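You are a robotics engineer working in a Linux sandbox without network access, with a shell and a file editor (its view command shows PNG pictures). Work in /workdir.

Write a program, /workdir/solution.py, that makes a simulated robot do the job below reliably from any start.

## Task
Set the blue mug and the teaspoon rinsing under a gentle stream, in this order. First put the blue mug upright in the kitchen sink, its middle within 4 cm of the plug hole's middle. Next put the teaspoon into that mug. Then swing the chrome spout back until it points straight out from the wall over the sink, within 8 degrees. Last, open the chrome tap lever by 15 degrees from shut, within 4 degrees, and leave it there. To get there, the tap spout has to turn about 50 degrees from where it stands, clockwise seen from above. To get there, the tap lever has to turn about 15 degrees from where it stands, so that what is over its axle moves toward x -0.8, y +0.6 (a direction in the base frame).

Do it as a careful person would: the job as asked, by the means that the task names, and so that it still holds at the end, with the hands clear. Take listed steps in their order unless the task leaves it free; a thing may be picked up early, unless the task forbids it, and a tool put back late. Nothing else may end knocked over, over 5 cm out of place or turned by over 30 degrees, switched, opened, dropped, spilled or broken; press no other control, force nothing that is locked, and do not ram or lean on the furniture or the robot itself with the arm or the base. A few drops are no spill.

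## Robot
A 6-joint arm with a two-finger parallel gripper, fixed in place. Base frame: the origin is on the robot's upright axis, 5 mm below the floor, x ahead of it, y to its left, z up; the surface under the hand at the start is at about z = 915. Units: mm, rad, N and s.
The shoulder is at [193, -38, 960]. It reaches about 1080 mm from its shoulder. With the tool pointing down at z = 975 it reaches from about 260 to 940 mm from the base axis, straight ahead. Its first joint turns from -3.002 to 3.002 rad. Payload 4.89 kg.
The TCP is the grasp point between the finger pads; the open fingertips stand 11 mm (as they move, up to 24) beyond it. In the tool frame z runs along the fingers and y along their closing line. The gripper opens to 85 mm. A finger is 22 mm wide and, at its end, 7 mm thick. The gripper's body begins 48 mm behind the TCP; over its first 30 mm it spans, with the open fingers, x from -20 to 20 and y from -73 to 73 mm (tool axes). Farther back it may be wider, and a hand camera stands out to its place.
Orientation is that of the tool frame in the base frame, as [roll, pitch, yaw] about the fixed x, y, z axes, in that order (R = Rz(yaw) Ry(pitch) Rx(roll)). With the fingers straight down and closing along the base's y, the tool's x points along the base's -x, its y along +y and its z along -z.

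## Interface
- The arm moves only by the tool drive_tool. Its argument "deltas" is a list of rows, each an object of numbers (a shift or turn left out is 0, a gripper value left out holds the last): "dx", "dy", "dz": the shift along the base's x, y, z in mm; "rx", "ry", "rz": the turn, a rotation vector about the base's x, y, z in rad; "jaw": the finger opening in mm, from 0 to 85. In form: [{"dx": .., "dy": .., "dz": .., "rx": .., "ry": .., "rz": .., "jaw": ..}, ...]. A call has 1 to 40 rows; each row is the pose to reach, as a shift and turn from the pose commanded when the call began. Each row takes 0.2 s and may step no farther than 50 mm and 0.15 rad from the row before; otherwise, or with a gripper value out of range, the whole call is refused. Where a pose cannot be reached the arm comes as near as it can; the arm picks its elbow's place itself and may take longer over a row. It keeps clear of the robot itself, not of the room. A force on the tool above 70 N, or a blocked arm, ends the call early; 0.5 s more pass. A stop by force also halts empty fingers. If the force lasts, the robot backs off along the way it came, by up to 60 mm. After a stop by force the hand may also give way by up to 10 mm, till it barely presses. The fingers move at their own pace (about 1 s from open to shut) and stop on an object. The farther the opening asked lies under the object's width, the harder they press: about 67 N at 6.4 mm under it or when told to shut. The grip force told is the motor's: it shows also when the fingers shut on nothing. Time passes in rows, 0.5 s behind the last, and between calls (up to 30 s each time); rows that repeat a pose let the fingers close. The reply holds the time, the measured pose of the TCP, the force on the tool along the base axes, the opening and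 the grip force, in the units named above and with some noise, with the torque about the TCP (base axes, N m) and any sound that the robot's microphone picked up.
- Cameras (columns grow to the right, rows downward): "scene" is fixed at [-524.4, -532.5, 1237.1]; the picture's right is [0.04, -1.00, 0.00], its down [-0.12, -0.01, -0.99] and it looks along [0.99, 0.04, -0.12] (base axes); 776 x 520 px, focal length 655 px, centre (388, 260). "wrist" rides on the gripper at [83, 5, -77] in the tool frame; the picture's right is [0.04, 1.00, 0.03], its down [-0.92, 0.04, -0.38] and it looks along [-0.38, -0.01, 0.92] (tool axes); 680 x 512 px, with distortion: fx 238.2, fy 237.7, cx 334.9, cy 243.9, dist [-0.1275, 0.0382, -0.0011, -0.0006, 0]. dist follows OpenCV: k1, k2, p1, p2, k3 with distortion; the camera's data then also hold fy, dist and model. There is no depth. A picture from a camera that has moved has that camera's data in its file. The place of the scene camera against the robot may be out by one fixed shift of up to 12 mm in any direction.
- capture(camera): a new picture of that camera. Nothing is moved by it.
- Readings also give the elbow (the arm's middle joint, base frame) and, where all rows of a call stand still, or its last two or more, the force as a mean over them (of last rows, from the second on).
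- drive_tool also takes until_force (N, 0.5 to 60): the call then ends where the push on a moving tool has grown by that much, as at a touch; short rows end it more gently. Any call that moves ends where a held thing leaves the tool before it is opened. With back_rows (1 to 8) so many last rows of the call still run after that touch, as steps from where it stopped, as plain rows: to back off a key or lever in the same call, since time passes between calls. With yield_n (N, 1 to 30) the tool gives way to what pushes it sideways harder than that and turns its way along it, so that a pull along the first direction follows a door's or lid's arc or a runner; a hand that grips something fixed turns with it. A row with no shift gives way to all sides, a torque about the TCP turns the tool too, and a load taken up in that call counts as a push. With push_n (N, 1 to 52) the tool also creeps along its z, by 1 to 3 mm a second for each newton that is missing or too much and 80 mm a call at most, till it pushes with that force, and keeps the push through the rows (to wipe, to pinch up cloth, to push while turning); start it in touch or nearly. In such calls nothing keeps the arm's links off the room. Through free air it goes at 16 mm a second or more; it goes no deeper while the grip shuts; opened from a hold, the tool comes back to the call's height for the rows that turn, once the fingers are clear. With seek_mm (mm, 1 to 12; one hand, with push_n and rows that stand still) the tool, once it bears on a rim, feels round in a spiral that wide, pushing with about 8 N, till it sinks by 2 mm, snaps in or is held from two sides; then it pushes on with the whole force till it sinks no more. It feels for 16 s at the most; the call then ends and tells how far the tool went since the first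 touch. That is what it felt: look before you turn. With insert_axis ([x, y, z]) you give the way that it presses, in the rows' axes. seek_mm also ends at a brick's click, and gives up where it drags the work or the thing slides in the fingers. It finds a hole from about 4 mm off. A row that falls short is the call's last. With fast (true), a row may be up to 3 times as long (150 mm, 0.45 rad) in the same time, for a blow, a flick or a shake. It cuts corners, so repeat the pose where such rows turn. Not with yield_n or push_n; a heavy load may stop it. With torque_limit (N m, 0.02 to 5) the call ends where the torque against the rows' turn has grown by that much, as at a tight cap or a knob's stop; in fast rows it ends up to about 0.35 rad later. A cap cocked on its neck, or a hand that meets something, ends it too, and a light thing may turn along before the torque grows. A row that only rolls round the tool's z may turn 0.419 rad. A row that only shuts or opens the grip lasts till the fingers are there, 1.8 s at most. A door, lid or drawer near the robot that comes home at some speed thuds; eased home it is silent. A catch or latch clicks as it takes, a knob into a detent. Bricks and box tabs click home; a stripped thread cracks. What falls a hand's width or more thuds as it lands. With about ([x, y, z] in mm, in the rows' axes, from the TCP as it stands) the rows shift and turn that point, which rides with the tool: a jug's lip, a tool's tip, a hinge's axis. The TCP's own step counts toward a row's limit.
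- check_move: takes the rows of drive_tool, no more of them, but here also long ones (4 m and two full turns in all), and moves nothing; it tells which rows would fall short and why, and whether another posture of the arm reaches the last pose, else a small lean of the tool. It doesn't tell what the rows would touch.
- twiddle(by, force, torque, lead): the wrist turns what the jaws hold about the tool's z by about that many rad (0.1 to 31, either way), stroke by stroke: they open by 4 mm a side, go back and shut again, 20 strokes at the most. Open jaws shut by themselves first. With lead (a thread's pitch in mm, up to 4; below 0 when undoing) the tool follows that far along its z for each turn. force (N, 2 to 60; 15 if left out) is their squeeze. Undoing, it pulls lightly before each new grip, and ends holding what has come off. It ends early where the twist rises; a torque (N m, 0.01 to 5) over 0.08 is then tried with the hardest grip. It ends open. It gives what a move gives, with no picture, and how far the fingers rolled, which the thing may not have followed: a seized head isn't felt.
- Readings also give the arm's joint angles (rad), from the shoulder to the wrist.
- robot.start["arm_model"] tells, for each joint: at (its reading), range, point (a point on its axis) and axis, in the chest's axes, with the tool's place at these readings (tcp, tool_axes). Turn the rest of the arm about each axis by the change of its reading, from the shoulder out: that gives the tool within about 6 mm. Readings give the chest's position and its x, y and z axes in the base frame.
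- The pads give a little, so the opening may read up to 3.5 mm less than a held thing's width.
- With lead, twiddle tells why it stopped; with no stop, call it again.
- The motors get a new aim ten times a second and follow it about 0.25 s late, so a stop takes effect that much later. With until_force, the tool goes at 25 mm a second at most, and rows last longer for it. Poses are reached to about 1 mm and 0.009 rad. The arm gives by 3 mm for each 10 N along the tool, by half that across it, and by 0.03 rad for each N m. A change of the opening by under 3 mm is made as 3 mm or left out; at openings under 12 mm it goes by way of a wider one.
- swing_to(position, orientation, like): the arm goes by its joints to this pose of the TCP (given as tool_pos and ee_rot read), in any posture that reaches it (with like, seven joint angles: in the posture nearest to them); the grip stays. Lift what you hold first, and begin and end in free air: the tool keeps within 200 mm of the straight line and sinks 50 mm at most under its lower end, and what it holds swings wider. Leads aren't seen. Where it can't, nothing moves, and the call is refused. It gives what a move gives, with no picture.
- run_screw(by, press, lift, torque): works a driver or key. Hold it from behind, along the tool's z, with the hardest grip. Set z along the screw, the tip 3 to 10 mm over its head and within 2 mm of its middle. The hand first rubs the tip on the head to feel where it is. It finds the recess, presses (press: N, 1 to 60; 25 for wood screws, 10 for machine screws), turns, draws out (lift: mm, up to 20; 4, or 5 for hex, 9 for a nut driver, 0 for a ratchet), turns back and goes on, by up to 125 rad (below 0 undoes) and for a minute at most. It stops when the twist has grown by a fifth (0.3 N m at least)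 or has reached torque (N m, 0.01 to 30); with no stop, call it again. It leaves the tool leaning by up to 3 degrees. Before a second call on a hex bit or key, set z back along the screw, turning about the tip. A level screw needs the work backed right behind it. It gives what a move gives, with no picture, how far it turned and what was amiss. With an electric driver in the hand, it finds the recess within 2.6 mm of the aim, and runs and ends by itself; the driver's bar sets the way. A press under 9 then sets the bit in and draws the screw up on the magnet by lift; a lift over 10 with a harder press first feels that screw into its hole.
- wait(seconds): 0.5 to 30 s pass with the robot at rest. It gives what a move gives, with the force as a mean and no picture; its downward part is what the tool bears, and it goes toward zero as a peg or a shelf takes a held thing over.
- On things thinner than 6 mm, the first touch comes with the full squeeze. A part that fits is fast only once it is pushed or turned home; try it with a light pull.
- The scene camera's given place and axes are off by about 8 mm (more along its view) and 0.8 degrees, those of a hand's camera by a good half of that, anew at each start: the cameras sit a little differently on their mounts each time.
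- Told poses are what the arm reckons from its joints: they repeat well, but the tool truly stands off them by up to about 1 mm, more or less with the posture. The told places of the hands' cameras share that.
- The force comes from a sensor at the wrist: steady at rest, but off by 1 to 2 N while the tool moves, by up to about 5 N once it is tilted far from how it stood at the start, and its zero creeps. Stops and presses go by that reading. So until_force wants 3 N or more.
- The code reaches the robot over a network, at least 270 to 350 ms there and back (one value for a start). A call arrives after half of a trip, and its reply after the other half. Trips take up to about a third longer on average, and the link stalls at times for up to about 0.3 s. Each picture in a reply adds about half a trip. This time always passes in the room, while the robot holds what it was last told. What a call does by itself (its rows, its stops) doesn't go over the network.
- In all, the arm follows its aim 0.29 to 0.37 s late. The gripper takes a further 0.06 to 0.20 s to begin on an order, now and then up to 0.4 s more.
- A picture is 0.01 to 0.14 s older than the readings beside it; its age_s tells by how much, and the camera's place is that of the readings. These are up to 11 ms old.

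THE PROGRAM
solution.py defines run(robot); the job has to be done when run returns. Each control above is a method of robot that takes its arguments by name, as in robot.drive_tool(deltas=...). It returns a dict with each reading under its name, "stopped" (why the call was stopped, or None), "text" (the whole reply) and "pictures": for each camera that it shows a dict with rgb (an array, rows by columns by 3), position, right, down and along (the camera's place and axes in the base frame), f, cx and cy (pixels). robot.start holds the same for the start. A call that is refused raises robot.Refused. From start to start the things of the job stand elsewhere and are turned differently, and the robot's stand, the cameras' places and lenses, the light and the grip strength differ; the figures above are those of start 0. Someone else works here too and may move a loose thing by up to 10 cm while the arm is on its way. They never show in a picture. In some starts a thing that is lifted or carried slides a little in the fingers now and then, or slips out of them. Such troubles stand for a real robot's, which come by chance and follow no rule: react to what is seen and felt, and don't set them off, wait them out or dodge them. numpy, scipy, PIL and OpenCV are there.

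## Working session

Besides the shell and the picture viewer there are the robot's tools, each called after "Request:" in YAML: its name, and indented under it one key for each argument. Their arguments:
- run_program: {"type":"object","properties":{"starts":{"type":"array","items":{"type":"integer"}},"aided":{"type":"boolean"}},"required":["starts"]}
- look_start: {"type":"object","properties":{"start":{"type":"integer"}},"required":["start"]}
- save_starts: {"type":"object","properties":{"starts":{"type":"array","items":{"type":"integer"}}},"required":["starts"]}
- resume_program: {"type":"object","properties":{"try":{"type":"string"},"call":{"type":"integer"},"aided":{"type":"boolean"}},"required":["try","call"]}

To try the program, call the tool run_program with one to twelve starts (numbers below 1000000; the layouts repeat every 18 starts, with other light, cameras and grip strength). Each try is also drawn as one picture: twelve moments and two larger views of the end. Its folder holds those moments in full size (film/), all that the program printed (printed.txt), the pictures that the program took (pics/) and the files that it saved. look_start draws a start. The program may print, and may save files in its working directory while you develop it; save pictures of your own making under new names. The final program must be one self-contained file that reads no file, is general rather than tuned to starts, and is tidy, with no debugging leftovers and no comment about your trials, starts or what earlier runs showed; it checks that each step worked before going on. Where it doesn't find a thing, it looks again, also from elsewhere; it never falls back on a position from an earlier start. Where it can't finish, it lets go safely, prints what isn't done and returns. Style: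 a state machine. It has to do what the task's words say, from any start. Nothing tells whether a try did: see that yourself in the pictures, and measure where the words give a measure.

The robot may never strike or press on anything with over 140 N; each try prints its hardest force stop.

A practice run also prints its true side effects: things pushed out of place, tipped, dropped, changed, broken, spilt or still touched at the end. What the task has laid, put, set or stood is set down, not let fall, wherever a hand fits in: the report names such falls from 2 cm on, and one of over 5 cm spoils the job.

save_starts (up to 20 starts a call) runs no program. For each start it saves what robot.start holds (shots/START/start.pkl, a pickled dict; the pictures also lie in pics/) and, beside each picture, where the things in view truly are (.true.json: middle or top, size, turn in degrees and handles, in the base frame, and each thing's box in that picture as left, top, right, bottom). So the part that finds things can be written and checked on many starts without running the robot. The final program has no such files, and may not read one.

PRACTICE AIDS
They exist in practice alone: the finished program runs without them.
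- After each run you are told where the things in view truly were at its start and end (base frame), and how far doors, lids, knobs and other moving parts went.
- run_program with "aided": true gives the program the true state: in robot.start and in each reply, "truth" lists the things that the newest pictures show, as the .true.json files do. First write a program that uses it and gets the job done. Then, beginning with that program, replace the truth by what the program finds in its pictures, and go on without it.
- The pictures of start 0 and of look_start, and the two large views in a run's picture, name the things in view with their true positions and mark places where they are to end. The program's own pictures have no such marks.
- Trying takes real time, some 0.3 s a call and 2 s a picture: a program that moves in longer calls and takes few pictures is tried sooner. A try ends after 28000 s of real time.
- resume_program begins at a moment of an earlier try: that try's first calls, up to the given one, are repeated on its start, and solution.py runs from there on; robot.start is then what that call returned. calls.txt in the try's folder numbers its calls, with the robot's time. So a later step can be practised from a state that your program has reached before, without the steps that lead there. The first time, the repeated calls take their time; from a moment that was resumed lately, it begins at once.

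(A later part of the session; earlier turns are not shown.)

```bash
cd /workdir && ls && wc -l src/*.py && cat build.py && cat dbg_tail.txt && cat src/a_head.py src/b_view.py
```

```text
build.py
common.py
dbg_tail.txt
dev.py
mont.py
pics
runs
shots
solution.py
src
start0
survey_prog.py
t_sink.py
t_st.py
t_th.py
v
   81 src/a_head.py
  151 src/b_view.py
   82 src/c_sink.py
   84 src/d_stereo.py
  240 src/e_things.py
  176 src/f_plan.py
  111 src/g_hand.py
  308 src/h_job.py
 1233 total
import glob,sys
s=''.join(open(f).read() for f in sorted(glob.glob('/workdir/src/*.py')))
if 'final' in sys.argv: s=''.join(l for l in s.splitlines(True) if '#DBG' not in l)
else: s+=open('/workdir/dbg_tail.txt').read()
open('/workdir/solution.py','w').write(s);compile(s,'solution.py','exec')


import pickle
DEBUG = True
DBG = collections.deque(maxlen=3)
TRACE = []
np.set_printoptions(precision=2, suppress=True, linewidth=200)
_print = print
def note(*a):
    with open("notes.txt", "a") as f:
        _print(*[round(float(x), 3) if isinstance(x, (float, np.floating)) else x for x in a], file=f)
def print(*a):
    note(*a)
    if a[0] not in ("cal", "sink"): _print(*a)
def _short(self): return type(self).__name__ + "(" + " ".join(f"{k}={np.round(np.array(v, float), 2)}" for k, v in vars(self).items()) + ")"
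Mug.__repr__ = Spoon.__repr__ = Tap.__repr__ = _short
def trace(*a): TRACE.append(a)
def trace_move(hand, part, options):
    r = hand.reading
    TRACE.append(("move", part, options, hand.jaw, r))
    if r["stopped"] or options or hand.load is not None or np.ptp(part, axis=0).max() == 0 or np.linalg.norm(r["force"]) > 8:
        note("  mv t", r["time"], len(part), hand.pose, "jaw", hand.jaw, r["gripper_width"], r["finger_force"], r["force"], r["stopped"] or "", r.get("sound", r.get("heard", "")))
def trace_view(hand, view):
    note("  view", sum(t[0] == "view" for t in TRACE), hand.pose)
    TRACE.append(("view", LAST[0], hand.reading, hand.rig.mount_error, hand.rig.frame.origin, hand.rig.frame.yaw, hand.rig.grey))
LAST = [None]
class Spy:
    def __init__(self, robot): self._r = robot
    def __getattr__(self, k): return getattr(self._r, k)
    def capture(self, **k):
        LAST[0] = self._r.capture(**k)
        return LAST[0]
_run = run
def run(robot):
    try: _run(Spy(robot))
    finally: pickle.dump((robot.start, TRACE), open("trace.pkl", "wb"))
"""Rinse the blue mug and the teaspoon: mug into the sink, spoon into the mug, spout, lever."""
import collections
import enum
import itertools
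from dataclasses import dataclass, replace

import cv2
import numpy as np
from scipy import ndimage, optimize, spatial
from scipy.spatial.transform import Rotation

UP = np.array([0.0, 0.0, 1.0])
OPEN = 85.0

# The sink unit in its own frame (mm): origin over the bowl's middle at counter height, x toward the wall.
COUNTER_GUESS = 912.0
MOUTH, MOUTH_CORNER = np.array([184.0, 229.0]), 52.0
BOWL, FLOOR = np.array([173.0, 218.0]), -170.0
RIM_FRONT, RIM_BACK, RIM_SIDE = -225.0, 283.0, 268.0
COUNTER_FRONT, WALL = -315.0, 305.0
DRAIN = np.array([30.0, 0.0, FLOOR])

# The counter left of the sink is mapped from pictures; the arm keeps out of the boxes around it.
CELL, TALLEST, FAR = 6.0, 310.0, 5000.0
MAP_X, MAP_Y = np.arange(-330, 301, CELL), np.arange(240, 841, CELL)
KEEP_OUT = [((WALL, -FAR, -FAR), (FAR, FAR, FAR)),
            ((-70, -FAR, 590), (FAR, FAR, FAR)),
            ((COUNTER_FRONT, -FAR, -FAR), (FAR, -RIM_SIDE - 20, TALLEST)),
            ((COUNTER_FRONT, MAP_Y[-1], -FAR), (FAR, FAR, TALLEST))]

# The robot: where its first two axes meet (base frame), and balls that fill its hand (tool frame).
SHOULDER = (60.0, 0.0, 960.0)
HAND_BALLS = np.array([(0, 0, -115, 41), (0, 0, -150, 42), (0, 0, -190, 44), (0, 0, -228, 46), (0, 0, -256, 46),
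                       (-44, 0, -80, 20), (-44, 0, -100, 20), (55, 0, -108, 16)], float)


def heading(angle):
    """Level unit vector(s) at this angle from the x axis."""
    return np.stack([np.cos(angle), np.sin(angle), np.zeros_like(angle)], -1)


def wrap(angle):
    return (angle + np.pi) % (2 * np.pi) - np.pi


def about_z(angle):
    return Rotation.from_rotvec(np.multiply.outer(angle, UP)).as_matrix()


def grid(*axes):
    """All combinations of the axes' values, with the coordinates last."""
    return np.stack(np.meshgrid(*axes, indexing="ij"), -1).astype(float)


def level_grid(x0, x1, y0, y1, step, z=0.0):
    return grid(np.arange(x0, x1, step), np.arange(y0, y1, step), [z])[:, :, 0]


def blur(image, sigma):
    return cv2.GaussianBlur(image.astype(np.float32), (0, 0), sigma)


def descend(misfit, start, step):
    """The nearest minimum of a function whose unknowns are all in about millimetres."""
    simplex = start + np.r_[np.zeros((1, len(start))), step * np.eye(len(start))]
    return optimize.minimize(misfit, start, method="Nelder-Mead",
                             options=dict(initial_simplex=simplex, xatol=0.1, fatol=1e-3)).x


def fingertip(jaw):
    """How far the fingertips stand beyond the TCP at this opening."""
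    return np.sqrt(57.0 ** 2 - (jaw / 2 - 6.0) ** 2) - 33.0


def gripper_balls(jaw):
    """Balls (x, y, z, radius; tool frame) that fill the fingers and the palm."""
    half, tip = jaw / 2, fingertip(jaw)
    side = [(x, half + 4, tip - back, 6) for x in (-6, 6) for back in (5, 14)]
    side += [(0, half + 8, tip - 27, 12), (0, half + 13, tip - 44, 17), (0, half * 0.6 + 34, tip - 64, 17),
             (0, half * 0.3 + 44, -68, 17), (0, 46, -85, 17), (0, half * 0.5 + 12, -48, 20)]
    return np.array(side + [(x, -y, z, r) for x, y, z, r in side] + [(0, 0, -84, 37)], float)


class Frame:
    """Where the sink frame lies in the base frame."""

    def __init__(self, origin, yaw):
        self.origin, self.yaw, self.axes = np.array(origin, float), yaw, about_z(yaw)

    def local(self, point):
        return (np.asarray(point, float) - self.origin) @ self.axes

    def moved(self, shift, turn=0.0):
        return Frame(self.origin + self.axes @ shift, self.yaw + turn)


class Rig:
    """What all wrist pictures share: the lens, the error of its mount and the sink frame."""

    def __init__(self, reading):
        picture = reading["pictures"]["wrist"]
        self.frame = Frame([0, 0, COUNTER_GUESS], 0.0)
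        self.mount_error = np.zeros(6)
        self.grey = np.ones(3, np.float32)
        self.focal = np.array([picture["f"], picture.get("fy", picture["f"])], np.float32)
        self.centre = np.array([picture["cx"], picture["cy"]], np.float32) - 0.5
        self.dist = [float(k) for k in picture.get("dist", np.zeros(5))]
        self.size = picture["rgb"].shape[:2]
        tool = Rotation.from_euler("xyz", reading["ee_rot"]).as_matrix()
        self.eye = (picture["position"] - np.array(reading["tool_pos"])) @ tool
        self.eye_axes = np.array([picture[k] for k in ("right", "down", "along")]) @ tool
        self.rays = self.half_size_rays()

    def half_size_rays(self):
        """Unit rays (camera axes) of the picture at half its size."""
        pixels = grid(np.arange(0.5, self.size[0] - 1, 2), np.arange(0.5, self.size[1] - 1, 2))[..., ::-1]
        flat = cv2.undistortPointsIter(((pixels - self.centre) / self.focal).reshape(-1, 1, 2), np.eye(3),
                                       np.array(self.dist), None, None, (cv2.TERM_CRITERIA_COUNT, 40, 0))
        rays = np.c_[flat[:, 0], np.ones(len(flat))].reshape(pixels.shape[:2] + (3,))
        return (rays / np.linalg.norm(rays, axis=-1, keepdims=True)).astype(np.float32)

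    def unhidden(self, jaw):
        """Mask of the pixels that look past the gripper."""
        balls = gripper_balls(jaw)
        to_ball = (balls[:, :3] - self.eye) @ self.eye_axes.T - self.mount_error[:3]
        miss = (to_ball ** 2).sum(1) - np.maximum(self.rays @ to_ball.T, 0) ** 2
        free = (miss > (balls[:, 3] + 5) ** 2).all(-1)
        return cv2.resize(free.astype(np.float32), self.size[::-1], interpolation=cv2.INTER_NEAREST)


class View:
    """A wrist picture that can be read at points of the sink frame."""

    def __init__(self, rig, picture, jaw):
        self.rig = rig
        self.heights = None
        self.told_place = np.array(picture["position"], float)
        self.told_axes = np.array([picture[k] for k in ("right", "down", "along")], float)
        self.image = np.dstack([picture["rgb"].astype(np.float32), rig.unhidden(jaw)])

    def camera(self, mount_error=None):
        """The camera's place and its axes (as rows)."""
        error = self.rig.mount_error if mount_error is None else mount_error
        axes = Rotation.from_rotvec(error[3:]).as_matrix() @ self.told_axes
        return self.rig.frame.local(self.told_place + error[:3] @ self.told_axes), axes @ self.rig.frame.axes

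    def pixels(self, points):
        place, axes = self.camera()
        seen = (np.reshape(points, (-1, 3)).astype(np.float32) - np.float32(place)) @ np.float32(axes.T)
        depth = np.maximum(seen[:, 2], 1.0)
        x, y = seen[:, 0] / depth, seen[:, 1] / depth
        k1, k2, p1, p2, k3 = self.rig.dist
        r2 = np.minimum(x * x + y * y, 4.0)
        radial = 1 + r2 * (k1 + r2 * (k2 + r2 * k3))
        bent = np.stack([x * radial + 2 * p1 * x * y + p2 * (r2 + 2 * x * x),
                         y * radial + 2 * p2 * x * y + p1 * (r2 + 2 * y * y)], -1)
        bent[(r2 >= 4.0) | (depth <= 1.0)] = -9.0
        return (bent * self.rig.focal + self.rig.centre).reshape(np.shape(points)[:-1] + (2,))

    def colour(self, points):
        """RGB at the points, and whether each is in sight."""
        shape = np.shape(points)[:-1]
        read = cv2.remap(self.image, self.pixels(points).reshape(shape[0], -1, 2), None, cv2.INTER_LINEAR)
        read = read.reshape(shape + (4,))
        return read[..., :3], read[..., 3] > 0.99

    def shade(self, points):
        """Log brightness at the points, and whether each is in sight."""
        rgb, seen = self.colour(points)
        return np.log(rgb[..., 0] + rgb[..., 1] + rgb[..., 2] + 45), seen


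def match_speckle(views, reach):
    """Patches of counter seen twice: both views' numbers and both rays (camera axes)."""
    step, half = 2.0, 13
    plane = level_grid(-340, 260, -460, 860, step)
    span = half + reach
    spots = [(i, j) for i in range(span, plane.shape[0] - span, 20) for j in range(span, plane.shape[1] - span, 20)
             if abs(plane[i, j, 1]) > 290 or plane[i, j, 0] < -245]
    details, wholes = [], []
    for view in views:
        shade, seen = view.shade(plane)
        near = np.linalg.norm(plane - view.camera()[0], axis=-1) < 560
        details.append(np.tanh((blur(shade, 0.7) - blur(shade, 3.0)) / 0.06))
        wholes.append(ndimage.minimum_filter(seen, 2 * half + 9) & near)
    cameras = [view.camera() for view in views]
    pairs, rays = [], []
    for i, j in spots:
        lookers = [k for k, whole in enumerate(wholes) if whole[i, j]]
        for a, b in itertools.combinations(lookers, 2):
            fit = cv2.matchTemplate(details[b][i - span:i + span + 1, j - span:j + span + 1],
                                    details[a][i - half:i + half + 1, j - half:j + half + 1], cv2.TM_CCOEFF_NORMED)
            _, best, _, (v, u) = cv2.minMaxLoc(fit)
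            if best < 0.5 or not (0 < u < 2 * reach and 0 < v < 2 * reach):
                continue
            before, after = fit[[u - 1, u], [v, v - 1]], fit[[u + 1, u], [v, v + 1]]
            sharpness = 2 * best - before - after
            if sharpness.min() > 0.08:
                shift = (np.array([u, v]) - reach + (after - before) / (2 * sharpness)) * step
                pairs.append((a, b))
                rays.append([cameras[a][1] @ (plane[i, j] - cameras[a][0]),
                             cameras[b][1] @ (plane[i, j] + np.r_[shift, 0] - cameras[b][0])])
    return np.array(pairs), np.array(rays)


def calibrate(rig, views):
    """Fit the camera's mount and the counter's height so that the views agree on the speckle."""
    for reach in (14, 4):
        pairs, rays = match_speckle(views, reach)
        if len(pairs) < 60:
            return False

        def misses(unknown):
            places, axes = map(np.array, zip(*[view.camera(unknown[:6]) for view in views]))
            way = np.einsum("nki,nkij->nkj", rays, axes[pairs])
            hits = places[pairs] + way * (unknown[6] - places[pairs][..., 2:]) / way[..., 2:]
            return np.r_[(hits[:, 0, :2] - hits[:, 1, :2]).ravel(), unknown[:3] / 10, unknown[3:6] / 0.02]

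        unknown = np.r_[rig.mount_error, 0.0]
        for scale in (3.0, 0.6):
            fit = optimize.least_squares(misses, unknown, loss="cauchy", f_scale=scale, x_scale="jac")
            unknown = fit.x
        rig.mount_error, rig.frame = unknown[:6], rig.frame.moved(unknown[6] * UP)
        DEBUG and print("cal", len(pairs), np.round(unknown * [1, 1, 1, 57, 57, 57, 1], 2), np.median(np.abs(fit.fun)).round(2))  #DBG
    return np.median(np.abs(fit.fun)) < 0.8


def balance_white(rig, views):
    """Take the grey counter as the camera's neutral colour."""
    counter = [rgb[seen] for rgb, seen in (view.colour(level_grid(-300, 0, 280, 700, 10)) for view in views)]
    grey = np.median(np.concatenate(counter), 0)
    rig.grey = grey / grey.mean()
```

```bash
cd /workdir && cat src/c_sink.py src/d_stereo.py
```

```text
def sink_edges():
    """Points on the outlines of the sink and on the counter's edge, with the angles of their normals."""
    edges = [(COUNTER_FRONT, y, 0) for y in np.arange(-400, 700, 10.0)]
    edges += [(RIM_FRONT, y, 0) for y in np.arange(-250, 251, 10.0)]
    straight = MOUTH - MOUTH_CORNER
    for side in (-1, 1):
        edges += [(x, side * RIM_SIDE, np.pi / 2) for x in np.arange(-210, 260, 10.0)]
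        edges += [(side * MOUTH[0], y, 0) for y in np.arange(-straight[1], straight[1], 6.0)]
        edges += [(x, side * MOUTH[1], np.pi / 2) for x in np.arange(-straight[0], straight[0], 6.0)]
    for angle in np.arange(0.06, 2 * np.pi, 0.12):
        out = heading(angle)[:2]
        edges.append((*(np.sign(out) * straight + MOUTH_CORNER * out), angle))
    edges = np.array(edges)
    return edges * [1, 1, 0], edges[:, 2]


def edge_field(view, plane, sigma, weak):
    """Edge strength (0 to 1) as a vector at twice the gradient's angle."""
    shade, seen = view.shade(plane)
    gx, gy = np.gradient(blur(shade, sigma))
    weight = ndimage.minimum_filter(seen, int(6 * sigma) | 1) / (gx * gx + gy * gy + weak * weak)
    return np.dstack([(gx * gx - gy * gy) * weight, 2 * gx * gy * weight]).astype(np.float32)


def ring_field(view, plane, step):
    """How much each point of the plane looks like the middle of the plug hole's dark ring."""
    half = int(38 / step)
    radius = np.hypot(*np.mgrid[-half:half + 1, -half:half + 1]) * step
    ring = blur((radius < 21) | (radius > 29), 2.0 / step)
    ring = (ring - ring.mean()) / (ring.std() * ring.size)
    shade, seen = view.shade(plane)
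    shade = shade - shade.mean()
    spread = cv2.blur(shade * shade, ring.shape) - cv2.blur(shade, ring.shape) ** 2
    return cv2.filter2D(shade, -1, ring) / np.sqrt(spread + 0.01) * ndimage.minimum_filter(seen, len(ring))


def search_sink(views):
    """The best fitting sink frame anywhere around the robot, and its score."""
    step, half = 5.0, 165
    plane = level_grid(-1100, 1300, -1300, 1300, step)
    edges = np.mean([edge_field(view, plane, 1.0, 0.02) for view in views], 0)
    rings = np.float32(np.max([ring_field(view, plane + FLOOR * UP, step) for view in views], 0))
    rings = ndimage.maximum_filter(rings, 3)
    points, normals = sink_edges()
    base = views[0].rig.frame.local(np.zeros(3))
    best = (-1.0, None)
    for yaw in np.radians(np.arange(-90, 90, 1.5)):
        rows, cols = np.round(points @ about_z(yaw).T / step).astype(int).T[:2] + half
        template = np.zeros((2 * half + 1, 2 * half + 1, 2), np.float32)
        template[rows, cols] = heading(2 * (normals + yaw))[:, :2] / len(points)
        score = sum(cv2.filter2D(edges[..., k], -1, template[..., k], borderType=cv2.BORDER_CONSTANT) for k in (0, 1))
        score += 0.2 * np.roll(rings, -np.round(about_z(yaw) @ DRAIN / step).astype(int)[:2], (0, 1))
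        score[(base - plane) @ heading(yaw) > COUNTER_FRONT - 100] = -1
        spot = np.unravel_index(score.argmax(), score.shape)
        if score[spot] > best[0]:
            best = (score[spot], views[0].rig.frame.moved(plane[spot], yaw))
    return best


def refine_sink(rig, views):
    """Turn the sink frame onto the edges and shift it onto the plug hole. False if they aren't there."""
    step = 2.0
    plane = level_grid(-380, 330, -470, 770, step)
    edges = np.mean([edge_field(view, plane + UP, 1.0, 0.03) for view in views], 0)
    points, normals = sink_edges()

    def misfit(move):
        cells = ((points @ about_z(move[2] / 300).T - plane[0, 0])[:, :2] + move[:2]).T / step
        found = [ndimage.map_coordinates(edges[..., k], cells, order=1) for k in (0, 1)]
        return -np.mean(found[0] * np.cos(2 * normals) + found[1] * np.sin(2 * normals))

    move = optimize.brute(misfit, [slice(-24, 25, 4)] * 2 + [slice(-16, 17, 2)])
    rig.frame = rig.frame.moved(np.r_[move[:2], 0], move[2] / 300)
    floor = level_grid(-55, 56, -55, 56, 1.0) + DRAIN
    rings = np.sort([ring_field(view, floor, 1.0)[40:-40, 40:-40] for view in views], 0)[-4:].mean(0)
    weight = np.maximum(rings - 0.85 * rings.max(), 1e-9)
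    shift = np.r_[np.array(ndimage.center_of_mass(weight)) - 15, 0]
    DEBUG and print("sink", np.round(move, 1), round(misfit(move), 2), shift.round(1), rings.max().round(2))  #DBG
    rig.frame = rig.frame.moved(shift)
    return rings.max() > 0.4


PINHOLE = np.array([[110.0, 0, 180], [0, 110.0, 130], [0, 0, 1]])
PINHOLE_RAYS = np.dstack([grid(np.arange(220), np.arange(360))[..., ::-1],
                          np.ones((220, 360))]) @ np.linalg.inv(PINHOLE).T


def stereo_image(view):
    """A small pinhole picture in channels that compare well: brightness, two hues and fine detail."""
    place, axes = view.camera()
    small = cv2.remap(blur(view.image, 0.9), view.pixels(place + 500 * PINHOLE_RAYS @ axes), None, cv2.INTER_LINEAR)
    rgb, seen = view.colour(level_grid(-300, 0, 280, 700, 10))
    grey = np.median(rgb[seen] if seen.sum() > 50 else small[small[..., 3] > 0.99, :3], 0)
    red, green, blue = np.moveaxis(np.log(small[..., :3] / grey + 0.2), -1, 0)
    bright = (red + green + blue) / 3
    channels = np.dstack([bright * 0.5, red - green, blue - green, np.tanh((bright - blur(bright, 2)) * 12) * 0.2])
    return (np.clip(channels * 160 + 128.5, 1, 255) * (small[..., 3:] > 0.99)).astype(np.uint8)


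def smooth_costs(costs, small=0.03, large=0.45):
    """Semi-global smoothing of a cost volume (rows, columns, levels)."""
    total = np.zeros_like(costs)
    for turned, out in ((costs, total), (costs.swapaxes(0, 1), total.swapaxes(0, 1))):
        for order in (range(len(turned)), reversed(range(len(turned)))):
            run = np.zeros_like(turned[0])
            for k in order:
                best = np.minimum(run, large)
                best[:, 1:] = np.minimum(best[:, 1:], run[:, :-1] + small)
                best[:, :-1] = np.minimum(best[:, :-1], run[:, 1:] + small)
                run = turned[k] + best
                run -= run.min(1, keepdims=True)
                out[k] += run
    return total


def sweep_heights(view, image, others):
    """The height that each pinhole pixel sees, by sweeping level planes through (view, image) pairs."""
    place, axes = view.camera()
    to_ray = axes.T @ np.linalg.inv(PINHOLE)
    usable = ((PINHOLE_RAYS @ axes)[..., 2] < -0.25) & (image[..., 0] > 0)
    levels = place[2] * (1 - 1 / np.r_[np.arange(0.28, 2, 0.04), np.arange(2, 4.6, 0.07)])
    cameras = [other.camera() for other, _ in others]
    costs = []
    for level in levels:
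        best = second = np.full(usable.shape, 0.25, np.float32)
        for (other_place, other_axes), (_, other_image) in zip(cameras, others):
            across = np.eye(3) + np.outer(place - other_place, UP) / (level - place[2])
            there = cv2.warpPerspective(other_image, PINHOLE @ other_axes @ across @ to_ray, usable.shape[::-1],
                                        flags=cv2.INTER_LINEAR | cv2.WARP_INVERSE_MAP)
            differs = np.minimum(cv2.transform(cv2.absdiff(there, image), np.ones((1, 4))), 56)
            cost = cv2.boxFilter(differs, cv2.CV_32F, (3, 3)) / 160
            best, second = np.minimum(best, cost), np.minimum(second, np.maximum(best, cost))
        costs.append((best + second) * usable)
    return np.where(usable, levels[smooth_costs(np.dstack(costs)).argmin(-1)], np.nan).astype(np.float32)


def height_seen(view, points):
    """The height of whatever the view sees in the direction of each point (nan if unknown)."""
    place, axes = view.camera()
    seen = (points.reshape(len(points), -1, 3) - place) @ (PINHOLE @ axes).T
    pixels = np.float32(np.where(seen[..., 2:] > 1, seen[..., :2] / np.maximum(seen[..., 2:], 1), -1))
    return cv2.remap(view.heights, pixels, None, cv2.INTER_NEAREST, borderValue=np.nan).reshape(points.shape[:-1])


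def map_clutter(views):
    """Heights and footprints of what stands beside the sink. What is hidden from the views counts as solid."""
    images = [stereo_image(view) for view in views]
    places = np.array([view.camera()[0] for view in views])
    cells = grid(MAP_X, MAP_Y, np.arange(18, TALLEST, CELL))
    through, onto, facing = (np.zeros(cells.shape[:3]) for _ in range(3))
    for view, image, place in zip(views, images, places):
        gaps = np.linalg.norm(places - place, axis=1)
        partners = [k for k in np.argsort(gaps) if gaps[k] > 45][:5]
        view.heights = sweep_heights(view, image, [(views[k], images[k]) for k in partners])
        over = cells[..., 2] - height_seen(view, cells)
        through += over > 10
        onto += (over <= 10) & (over > -20)
        facing += np.isfinite(over)
    solid = ((through <= onto) | (through <= 0.2 * facing)) & (facing > 0)
    underpinned = np.cumsum(solid, 2) > 0.25 * np.arange(1, solid.shape[2] + 1)
    parts, _ = ndimage.label(solid)
    standing = np.isin(parts, parts[..., 0]) & solid & underpinned
    heights = ndimage.median_filter((standing * cells[..., 2]).max(2), 3)
    return heights * (heights > 26), ndimage.median_filter(solid[..., 1:3].all(2), 3)
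```

```bash
cd /workdir && cat src/e_things.py
```

```text
@dataclass
class Mug:
    foot: np.ndarray
    radius: float = 39.0
    height: float = 95.0
    handle: float = 0.0
    score: float = 0.0


def blueness(view, points):
    """0 to 1 at each point, and whether it is in sight."""
    rgb, seen = view.colour(points)
    red, green, blue = np.moveaxis(np.log(rgb / view.rig.grey + 6), -1, 0)
    return np.clip(np.minimum((blue - red - 0.12) / 0.5, (blue - green - 0.04) / 0.22), 0, 1), seen


def mug_score(views, feet, radius, height, margin):
    """How well an upright mug at each foot point explains where blue begins and ends in the views."""
    total = np.zeros((4, len(feet)))
    count = np.zeros_like(total)
    near = np.linspace(-1.2, 1.2, 13)
    levels = np.linspace(0.12, 0.9, 7) * height
    for view in views:
        to_eye = view.camera()[0] - feet
        bearing, away = np.arctan2(to_eye[:, 1:2], to_eye[:, :1]), np.hypot(to_eye[:, :1], to_eye[:, 1:2])
        flank = np.arccos(np.minimum(radius / away, 1)) + 0 * levels
        wall_shows = np.clip((away - radius) / to_eye[:, 2:] * 8 - 0.6, 0, 1)
        borders = [(near, (radius - 1 + margin, height), (radius - 1 - margin, height)),
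                   (near, (radius - margin, 5), (radius + margin, 5)),
                   (flank, (radius - margin, levels), (radius + margin, levels)),
                   (-flank, (radius - margin, levels), (radius + margin, levels))]
        for k, (angles, *sides) in enumerate(borders):
            (inside, seen), (outside, also) = (
                blueness(view, feet[:, None] + r * heading(bearing + angles) + np.multiply.outer(z, UP))
                for r, z in sides)
            weight = seen * also * wall_shows
            total[k] += (weight * (inside - outside)).mean(1)
            count[k] += weight.mean(1)
    return np.array([0.4, 0.2, 0.2, 0.2]) @ (total / np.maximum(count, 0.4 * len(views)))


def fit_mug(views, mug, reach, free_size=False):
    """The mug as the views show it within reach of where it is expected."""
    feet = level_grid(-reach, reach + 1, -reach, reach + 1, 3.0).reshape(-1, 3) + mug.foot
    foot = feet[mug_score(views, feet, mug.radius, mug.height, 4.0).argmax()]

    def changed(by):
        size = np.array([mug.radius, mug.height]) * (1 + 0.1 * np.tanh(by[2:] / 6) if free_size else 1)
        return replace(mug, foot=foot + np.r_[by[:2], 0], radius=size[0], height=size[1])

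    def misfit(by, margin=2.0):
        trial = changed(by)
        return -mug_score(views, trial.foot[None], trial.radius, trial.height, margin)[0]

    best = descend(misfit, np.zeros(4 if free_size else 2), 2.0)
    mug = replace(changed(best), score=-misfit(best, 4.0))
    angles = np.radians(np.arange(0, 360, 4.0))
    loop = np.array([(10, 80), (18, 79), (26, 73), (32, 62), (33, 50), (29, 38)])
    points = mug.foot + heading(angles)[:, None] * (mug.radius + loop[:, :1]) + loop[:, 1:] * UP
    blue = sum(np.where(seen, value, 0.3).mean(1) for value, seen in (blueness(view, points) for view in views))
    return replace(mug, handle=angles[blue.argmax()])


def find_mug(views, feet):
    """The best mug with its foot near one of these points."""
    scores = np.concatenate([mug_score(views, part, Mug.radius, Mug.height, 6.0)
                             for part in np.array_split(feet, len(feet) // 4000 + 1)])
    DEBUG and DBG.append((feet, scores))  #DBG
    return fit_mug(views, Mug(feet[scores.argmax()]), 9, free_size=True)


@dataclass
class Spoon:
    """Its middle on the surface it lies on, and the direction from handle to bowl."""
    middle: np.ndarray
    yaw: float
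    score: float = 0.0


def handle_half_width(along):
    return np.interp(along, [-70, -55, 15, 25], [4.5, 5.5, 2.5, 3.0])


def spoon_outside(along, across):
    """About how far points (spoon axes) lie outside the outline of the handle and of the bowl."""
    handle = np.maximum(np.abs(across) - handle_half_width(along), np.abs(along + 23) - 47)
    bowl = (np.hypot((along - 47) / 23, across / 14.5) - 1) * 17
    return handle, bowl


def spoon_evidence(views, plane, step):
    """The edge field and how odd the shade is for its surroundings, as means over the views."""
    total, count = np.zeros(plane.shape[:2] + (3,)), np.full(plane.shape[:2], 0.05)
    for view in views:
        shade, seen = view.shade(plane)
        seen = ndimage.minimum_filter(seen, 5)
        if view.heights is not None:
            seen &= ~(height_seen(view, plane) > plane[..., 2] + 30)
        if seen.sum() < 500:
            continue
        slope = np.hypot(*np.gradient(blur(shade, 1.2 / step)))
        field = edge_field(view, plane, 1.2 / step, 3.0 * np.median(slope[seen]) + 0.002 * step)
        coarse = np.uint8(np.clip(shade * 100 - 420, 0, 255))
        odd = np.abs(blur(coarse, 1.0 / step) - cv2.medianBlur(coarse, int(26 / step) | 1))
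        odd = odd ** 2 / (odd ** 2 + (4 * np.median(odd[seen]) + 2) ** 2) - 0.08
        to_eye = view.camera()[0] - plane
        weight = seen * (to_eye[..., 2] / np.linalg.norm(to_eye, axis=-1)) ** 3
        total += np.dstack([field, odd]) * weight[..., None]
        count += weight
    return np.float32(total / count[..., None])


def find_spoons(views, bounds, level, ignored):
    """Likely spoons, best first, with their middles within bounds (x0, x1, y0, y1) on this level."""
    step, half = 2.0, 44
    plane = level_grid(*(np.array(bounds) + np.array([-1, 1, -1, 1]) * half * step), step, level + 7)
    evidence = spoon_evidence(views, plane, step) * ~ignored(plane)[..., None]
    offsets = np.mgrid[-half:half + 1, -half:half + 1] * step
    yaws, scores = np.radians(np.arange(0, 360, 3.0)), []

    def mean_over(image, mask):
        return cv2.matchTemplate(image, np.float32(mask / mask.sum()), cv2.TM_CCORR)

    for yaw in yaws:
        along, across = np.tensordot(about_z(yaw)[:2, :2].T, offsets, 1)
        handle, bowl = spoon_outside(along, across)
        around = np.abs(np.minimum(handle, bowl) - 10) < 5
        odd = np.ascontiguousarray(evidence[..., 2])
        streaky = 0.6 * odd - 0.5 * evidence[..., :2] @ np.float32(heading(2 * yaw)[:2])
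        parts = []
        for image, outside, pieces in ((streaky, handle, [np.abs(along - mid) < 16 for mid in (-56, -24, 8)]),
                                       (odd, bowl, [across > 4, across < -4])):
            background = mean_over(image, around & (outside < 15))
            parts += [mean_over(image, piece * np.clip((2 - outside) / step, 0, 1)) - background for piece in pieces]
        scores.append(np.prod(np.clip(parts, 0.01, 0.5), 0) ** (1 / len(parts)))
    scores, middles = np.array(scores), plane[half:-half, half:-half] - 7 * UP
    spoons = []
    for _ in range(3):
        k, i, j = np.unravel_index(scores.argmax(), scores.shape)
        spoons.append(Spoon(middles[i, j], yaws[k], float(scores[k, i, j])))
        scores[:, np.linalg.norm(middles - middles[i, j], axis=-1) < 60] = 0
    return spoons


def border_score(view, points, outward, weak):
    """For each point of an outline: 1 if the shade changes across it and not outside it, and whether it is seen."""
    pixel = np.linalg.norm(points - view.camera()[0], axis=-1, keepdims=True) / view.rig.focal[0]
    (inner, outer, beyond), seen = view.shade(points + np.multiply.outer([-1.4, 1.4, 4.2], outward * pixel))
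    seen = seen.all(0)
    return (np.tanh(np.abs(inner - outer) / weak) - np.tanh(np.abs(outer - beyond) / weak)) * seen, seen


def spoon_top(along):
    """Height of the spoon's upper edge over what it lies on."""
    return np.interp(along, [-70, -20, 10, 25, 70], [3.0, 8.0, 13.0, 11.0, 10.0])


def spoon_score(views, spoon):
    """How well the spoon's outline shows in the views."""
    along, round_bowl = np.linspace(-66, 20, 30), np.linspace(0.1, 2.7, 16)
    half = np.c_[np.r_[-70, -70, along, 47 + 23 * np.cos(round_bowl)],
                 np.r_[0.8, 2.4, handle_half_width(along), 14.5 * np.sin(round_bowl)]]
    normals = np.r_[np.pi, np.pi, 0 * along + np.pi / 2, np.arctan2(23 * np.sin(round_bowl), 14.5 * np.cos(round_bowl))]
    half = np.c_[half, spoon_top(half[:, 0]) - 0.5]
    points = spoon.middle + np.r_[half, half * [1, -1, 1]] @ about_z(spoon.yaw).T
    outward = heading(np.r_[normals, -normals] + spoon.yaw)
    score, seen = np.mean([border_score(view, points, outward, 0.25) for view in views], (0, 2))
    return score / max(seen, 0.6)


def fit_spoon(views, spoon):
    """The spoon as close views show it within a centimetre of where it is expected."""
    def changed(by):
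        return Spoon(spoon.middle + about_z(spoon.yaw) @ np.r_[by[:2], 0], spoon.yaw + by[2] / 60)

    def misfit(by):
        return -spoon_score(views, changed(by))

    rough = optimize.brute(misfit, [slice(-6, 7, 3), slice(-7.5, 8, 1.5), slice(-8, 9, 2)], finish=None)
    best = descend(misfit, rough, 1.0)
    return replace(changed(best), score=-misfit(best))


@dataclass
class Tap:
    """The spout's angle counts from straight out, the lever's from shut."""
    foot: tuple = (235.0, 0.0, 0.0)
    spout: float = 0.0
    lever: float = 0.0
    score: float = 0.0

    def riser_line(self):
        return self.foot + np.outer(np.arange(95, 250, 6), UP)

    def spout_line(self):
        bend, drop = np.linspace(0, np.pi, 50), np.arange(246, 203, -6)
        out, up = np.r_[95 - 95 * np.cos(bend), 190 + 0 * drop], np.r_[252 + 95 * np.sin(bend), drop]
        return self.foot - np.outer(out, heading(self.spout)) + np.outer(up, UP)

    def spout_grip(self):
        return self.foot - 190 * heading(self.spout) + 240 * UP

    def axle(self):
        return self.foot + np.array([0, -59.5, 52.5])

    def lever_line(self, out=np.arange(24, 103, 3.0)):
        return self.axle() + np.multiply.outer(out, [-np.sin(self.lever), -0.065, np.cos(self.lever)])


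def tube_score(views, line, radius):
    """How well a tube along this line shows in the views."""
    results = []
    for view in views:
        side = np.cross(np.gradient(line, axis=0), line - view.camera()[0])
        side /= np.linalg.norm(side, axis=1, keepdims=True)
        results.append(border_score(view, np.r_[line + radius * side, line - radius * side], np.r_[side, -side], 0.4))
    score, seen = np.mean(results, (0, 2))
    return score / max(seen, 0.5)


def fit_tap(views, tap, part):
    """The tap with its place and the angle of one part, "spout" or "lever", as the views show them."""
    line, radius, arm, angles = {"spout": (Tap.spout_line, 11.5, 190, np.arange(-90, 90, 0.4)),
                                 "lever": (Tap.lever_line, 5.0, 80, np.arange(-6, 46, 0.7))}[part]

    def changed(by):
        return replace(tap, foot=tap.foot + np.r_[by[:2], 0], **{part: by[2] / arm})

    def riser_misfit(by):
        return 3e-4 * (by[0] ** 2 + by[1] ** 2) - tube_score(views, changed(np.r_[by[:2], 0]).riser_line(), 11.5)

    def part_misfit(by):
        return -tube_score(views, line(changed(by)), radius)

    shift = optimize.brute(riser_misfit, [slice(-6, 7, 1.5)] * 2, finish=None)
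    rough = min((np.r_[shift, angle * arm] for angle in np.radians(angles)), key=part_misfit)
    best = descend(lambda by: riser_misfit(by) + part_misfit(by), rough, 1.0)
    return replace(changed(best), score=-part_misfit(best))
```

```bash
cd /workdir && cat src/f_plan.py src/g_hand.py
```

```text
# A pose is (x, y, z, tilt x, tilt y, spin) in the sink frame: the tool points down, is spun about
# the upright (at 0 its camera is away from the wall) and is then tilted by a level rotation vector.

def make_pose(point, spin=0.0, lean=0.0, toward=0.0):
    """Pose(s) with the fingers leaning from straight down toward a heading."""
    spin, lean, toward, *point = np.broadcast_arrays(spin, lean, toward, *np.moveaxis(np.asarray(point, float), -1, 0))
    return np.stack([*point, lean * np.sin(toward), -lean * np.cos(toward), spin], -1)


def tool_axes(poses):
    return Rotation.from_rotvec(poses[..., 3:] * [1, 1, 0]).as_matrix() @ about_z(poses[..., 5]) * [-1, 1, -1]


def pose_from(point, axes):
    pose = make_pose(point, 0.0, np.arccos(np.clip(-axes[2, 2], -1, 1)), np.arctan2(axes[1, 2], axes[0, 2]))
    spun = tool_axes(pose).T @ axes
    pose[5] = np.arctan2(spun[0, 1], spun[0, 0])
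    return pose


def shifted(poses, by):
    return poses + np.concatenate([by, np.zeros(np.shape(by))], -1)


def backed(poses, distance):
    return shifted(poses, -distance * tool_axes(poses)[..., 2])


def swung(pose, centre, turn):
    """The pose after a rigid turn (a rotation vector) about a point."""
    rotation = Rotation.from_rotvec(turn).as_matrix()
    after = pose_from(centre + rotation @ (pose[:3] - centre), rotation @ tool_axes(pose))
    after[5] = pose[5] + wrap(after[5] - pose[5])
    return after


def steps_through(corners, stride=40.0):
    """Poses along straight legs, at most a stride (mm) and a matching turn apart, without the first."""
    poses = []
    for start, end in zip(corners, corners[1:]):
        way = end - start
        count = int(max(np.linalg.norm(way[:3]), 330 * (np.hypot(way[3], way[4]) + abs(way[5]))) / stride) + 1
        poses += [start + way * k / count for k in range(1, count + 1)]
    return np.array(poses)


class Posture:
    """The arm's links at an array of poses, elbow up."""
    UPPER, FORE, OFFSET, WRIST, HAND = 425.0, 392.0, 134.0, 100.0, 242.0

    def __init__(self, frame, poses):
        axes = tool_axes(poses)
        shoulder = frame.local(SHOULDER)
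        self.wrist = poses[:, :3] - self.HAND * axes[..., 2]
        dx, dy, _ = (self.wrist - shoulder).T
        bearing = np.arctan2(dy, dx) - np.arcsin(np.minimum(self.OFFSET / np.hypot(dx, dy), 1))
        ahead, self.left = heading(bearing), heading(bearing + np.pi / 2)
        link = np.cross(axes[..., 2], self.left)
        bend = np.linalg.norm(link, axis=1)
        self.link = link / (bend[:, None] + 1e-9)
        self.forearm_end = self.wrist - self.WRIST * self.link - self.OFFSET * self.left
        out, up = ((self.forearm_end - shoulder) * ahead).sum(1), self.forearm_end[:, 2] - shoulder[2]
        span = np.hypot(out, up)
        rise = np.arctan2(up, out) + np.arccos(np.clip(
            (span ** 2 + self.UPPER ** 2 - self.FORE ** 2) / (2 * span * self.UPPER), -1, 1))
        self.elbow = shoulder + self.UPPER * (np.cos(rise)[:, None] * ahead + np.outer(np.sin(rise), UP))
        roll = np.arctan2((axes[..., 1] * self.link).sum(1), -(axes[..., 0] * self.link).sum(1))
        self.roll = bearing - poses[:, 5] + wrap(roll - bearing + poses[:, 5])
        self.reached = (span < 800) & (span > 200) & (out > 60) & (bend > 0.3) & (np.abs(self.roll) < 2.98)

    def balls(self):
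        """Centres (pose, ball, 3) and radii of balls that fill the wrist and the forearm."""
        knuckle = self.wrist - self.WRIST * self.link
        centres = [self.wrist - 50 * self.link] + [knuckle + k * self.left for k in (15, -35, -85, -135)]
        centres += [self.forearm_end + k * (self.elbow - self.forearm_end) for k in np.linspace(0.1, 1, 9)]
        return np.stack(centres, 1), np.array([46.0] * 12 + [55, 65])


def unwound(frame, poses):
    """The same poses with the spin that the last joint's range allows."""
    roll = Posture(frame, np.atleast_2d(poses)).roll.reshape(np.shape(poses)[:-1])
    return poses + np.multiply.outer(roll - wrap(roll), np.eye(6)[5])


def beyond_box(points, low, high):
    """Signed distance from a box."""
    gaps = np.maximum(np.array(low) - points, points - np.array(high))
    return np.linalg.norm(np.maximum(gaps, 0), axis=-1) + np.minimum(gaps.max(-1), 0)


class Room:
    """Distances from the robot to the furniture, the tap and the things on the counter."""
    PAD = 20

    def __init__(self, rig):
        self.rig = rig
        self.set_clutter(np.outer(MAP_X > COUNTER_FRONT, MAP_Y > RIM_SIDE) * TALLEST)
        self.set_tap([Tap(spout=angle) for angle in np.radians(np.arange(0, 61, 10))])

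    def set_clutter(self, heights):
        self.heights = heights
        free = np.pad(heights, self.PAD)[..., None] <= np.arange(0, 480, CELL)
        self.to_clutter = np.float32(ndimage.distance_transform_edt(free) - 0.5) * CELL

    def set_tap(self, taps, without=None):
        """The tap in all these positions, with its stream; the part that is to be gripped is left out."""
        lines = []
        for tap in taps:
            lines += [tap.riser_line(), (tap.foot + grid([-10, 10], np.arange(-60, 11, 10), [20, 40, 60])).reshape(-1, 3)]
            lines += [tap.spout_line()] * (without != "spout") + [tap.lever_line()] * (without != "lever")
            if tap.lever > np.radians(3):
                lines.append(tap.spout_grip() - np.outer(np.arange(40, 400, 10), UP))
        self.tap_points = spatial.cKDTree(np.concatenate(lines))

    def to_counter(self, points):
        corner = np.abs(points[..., :2]) - (BOWL + 5 - MOUTH_CORNER)
        in_bowl = MOUTH_CORNER - np.linalg.norm(np.maximum(corner, 0), axis=-1) - np.minimum(corner.max(-1), 0)
        beside, above = np.maximum(in_bowl, COUNTER_FRONT - points[..., 0]), points[..., 2] - 3
        outside = np.hypot(np.maximum(beside, 0), np.maximum(above, 0)) + np.minimum(np.maximum(beside, above), 0)
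        return np.minimum(outside, points[..., 2] - FLOOR)

    def to_rest(self, points):
        cells = (points - [MAP_X[0], MAP_Y[0], 0]) / CELL + [self.PAD, self.PAD, 0]
        gaps = [ndimage.map_coordinates(self.to_clutter, np.moveaxis(cells, -1, 0), order=1, mode="nearest"),
                self.tap_points.query(points, distance_upper_bound=150)[0] - 13]
        return np.min(gaps + [beyond_box(points, *box) for box in KEEP_OUT], 0)

    def clearance(self, poses, jaw, load=None, touching=False):
        """Free distance of each ball of the robot and its load at each pose; -999 if out of reach.

        With touching, the fingers may be on the counter or the sink's floor."""
        camera = self.rig.eye - 12 * self.rig.eye_axes[2] + self.rig.mount_error[:3] @ self.rig.eye_axes
        balls = np.vstack([gripper_balls(jaw), HAND_BALLS, np.r_[camera, 24]] + ([] if load is None else [load]))
        posture = Posture(self.rig.frame, poses)
        arm_centres, arm_radii = posture.balls()
        centres = np.concatenate([poses[:, None, :3] + balls[:, :3] @ tool_axes(poses).swapaxes(1, 2), arm_centres], 1)
        to_counter = self.to_counter(centres)
        if touching:
            to_counter[:, np.flatnonzero(balls[:, 2] > -35)] += 100
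        gaps = np.minimum(to_counter, self.to_rest(centres)) - np.r_[balls[:, 3], arm_radii]
        return np.where(posture.reached[:, None], gaps, -999.0)

    def routes(self, start, goal, jaw, load):
        """Clear ways from one pose to another as lists of corner poses, the best first."""
        ends = self.clearance(np.array([start, goal]), jaw, load)
        wanted = np.minimum(ends.min(0), 30.0)

        def judged(corners):
            poses = steps_through(corners, 22.0)
            gaps = self.clearance(poses, jaw, load)
            if (gaps < np.minimum(wanted - 2, np.minimum(0.7 * wanted, 12.0))).any():
                return np.inf
            return 22.0 * len(poses) + 25 * np.maximum(wanted - gaps, 0).max() + poses[:, 2].max()

        def raised(pose, z, x):
            return np.r_[min(pose[0], x), pose[1], max(pose[2], z), pose[3:]]

        def anywhere(low, high):
            pose = start + (goal - start) * random.uniform(low, high)
            return pose + np.r_[random.normal([-20, 0, 50], [80, 60, 90]), random.normal(0, 0.25, 3)]

        random = np.random.default_rng(0)
        plain = [[start, goal]] + [[start, raised(start, z, x), raised(goal, z, x), goal]
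                                   for z in (70, 130, 180, 230, 280, 345) for x in (np.inf, -40, -150)]
        plain += [[start, np.r_[a[:3], b[3:]], goal] for a, b in ((start, goal), (goal, start))]
        plain += [[start, np.r_[a[:2], b[2], a[3:]], goal] for a, b in ((start, goal), (goal, start))]
        if (self.clearance(steps_through(plain[0], 15.0), jaw, load) > wanted - 3).all():
            yield plain.pop(0)
        for batch in range(5):
            options = plain if batch == 0 else []
            options += [[start, anywhere(0, 1), goal] for _ in range(40)]
            options += [[start, anywhere(0, 0.4), anywhere(0.6, 1), goal] for _ in range(40 * batch)]
            costs = [judged(corners) for corners in options]
            yield from (options[k] for k in np.argsort(costs)[:8] if np.isfinite(costs[k]))


class Setback(Exception):
    """A step didn't work; the text says what happened."""


class Hand:
    """Moves the tool in the sink frame and takes its pictures."""

    def __init__(self, robot, rig, room):
        self.robot, self.rig, self.room = robot, rig, room
        self.reading = robot.start
        self.jaw = float(np.clip(self.width, 0, OPEN))
        self.load = None

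    @property
    def width(self):
        return self.reading["gripper_width"]

    @property
    def pose(self):
        frame = self.rig.frame
        axes = frame.axes.T @ Rotation.from_euler("xyz", self.reading["ee_rot"]).as_matrix()
        return unwound(frame, pose_from(frame.local(self.reading["tool_pos"]), axes))

    def rows(self, poses):
        """Rows of drive_tool that lead through these poses."""
        here, to_base = self.pose, self.rig.frame.axes.T
        turns = Rotation.from_matrix(tool_axes(poses) @ tool_axes(here).T).as_rotvec()
        moves = np.c_[(poses[:, :3] - here[:3]) @ to_base, turns @ to_base, np.full(len(poses), self.jaw)]
        return [dict(zip(("dx", "dy", "dz", "rx", "ry", "rz", "jaw"), move)) for move in moves.tolist()]

    def drive(self, poses, **options):
        """Go through the poses. Returns why the robot stopped early, or None."""
        for part in np.array_split(poses, (len(poses) + 39) // 40):
            self.reading = self.robot.drive_tool(deltas=self.rows(part), **options)
            DEBUG and trace_move(self, part, options)  #DBG
            if self.reading["stopped"]:
                return self.reading["stopped"]
            if np.linalg.norm(self.pose[:3] - part[-1, :3]) > 20:
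                raise Setback("the arm fell short of its aim")
        return None

    def follow(self, corners, stride=20.0, **options):
        """Go in straight legs through corner poses, expecting no contact."""
        corners = [self.pose, *corners]
        stopped = self.drive(steps_through(corners, stride), **options)
        if stopped:
            raise Setback(stopped)

    def grip(self, jaw):
        if abs(jaw - self.jaw) > 1:
            self.jaw = jaw
            self.drive(np.tile(self.pose, (3, 1)))

    def allowed(self, corners):
        """Whether the arm gets through these poses without meeting the robot itself or a joint's end."""
        poses = steps_through([self.pose, *corners])
        poses = poses[::-1][::(len(poses) + 39) // 40][::-1]
        return "fall short" not in self.robot.check_move(deltas=self.rows(poses))["text"]

    def travel(self, goal, jaw=None, then=()):
        """Go to a pose by a clear way, if the arm can go on from there through the poses in then."""
        jaw = self.jaw if jaw is None else jaw
        goal = unwound(self.rig.frame, goal)
        if self.room.clearance(goal[None], jaw, self.load).min() < 0:
            return False
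        if jaw < self.jaw:
            self.grip(jaw)
        routes = self.room.routes(self.pose, goal, jaw, self.load)
        for corners in itertools.islice(routes, 3 if len(then) else 24):
            if self.allowed(corners[1:] + list(then)):
                self.follow(corners[1:], 40.0 if self.load is None else 25.0)
                self.grip(jaw)
                return True
        return False

    def choose(self, plans, jaw, dislike, enough=25.0, touching=False):
        """Numbers of the plans (plan, step, pose) that keep clear, the best first."""
        gaps = self.room.clearance(plans.reshape(-1, 6), jaw, self.load if not touching else None, touching)
        gaps = gaps.reshape(len(plans), -1).min(1)
        merit = np.minimum(gaps, enough) - dislike - 1.5 * np.abs(plans[:, 0, 5] - self.pose[5])
        order = [k for k in np.argsort(-merit) if gaps[k] > 2]
        DEBUG and note("choose", len(order), len(plans), gaps.max(), *((gaps[order[0]], plans[order[0], -1]) if order else ()))  #DBG
        return [order[k] for k in (0, 1, 3, 6, 10, 16, 25, 40, 60) if k < len(order)]

    def plans(self, *steps):
        """Arrays of poses stacked into plans, all steps on the first one's turn of the last joint."""
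        turn = unwound(self.rig.frame, steps[0]) - steps[0]
        return np.stack(steps, 1) + turn[:, None]

    def look(self):
        view = View(self.rig, self.robot.capture(camera="wrist")["pictures"]["wrist"], np.clip(self.width, 0, OPEN))
        DEBUG and trace_view(self, view)  #DBG
        return view

    def look_at(self, target, distance, lean, toward, side=None):
        """A view of a point from about this direction; side is the wanted spin from the heading."""
        leans, towards, spins, distances = grid(
            np.clip(lean + np.radians([-20, -10, 0, 10, 20]), 0, 1.4), toward + np.radians(np.arange(-45, 46, 15)),
            np.radians(np.arange(0, 360, 30)), distance * np.array([1, 1.25, 1.6])).reshape(-1, 4).T
        poses = make_pose(target, towards + spins, leans, towards)
        poses = shifted(backed(poses, distances[:, None]), -tool_axes(poses) @ self.rig.eye)
        dislike = 30 * np.abs(leans - lean) + 30 * np.abs(towards - toward) * np.sin(lean) + 20 * distances / distance
        if side is not None:
            dislike += 40 * np.abs(wrap(spins - side))
        plans = self.plans(poses)
        for k in self.choose(plans, OPEN, dislike, enough=30.0):
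            if self.travel(plans[k, 0], OPEN):
                return self.look()
        raise Setback("there is no clear place to look from")
```

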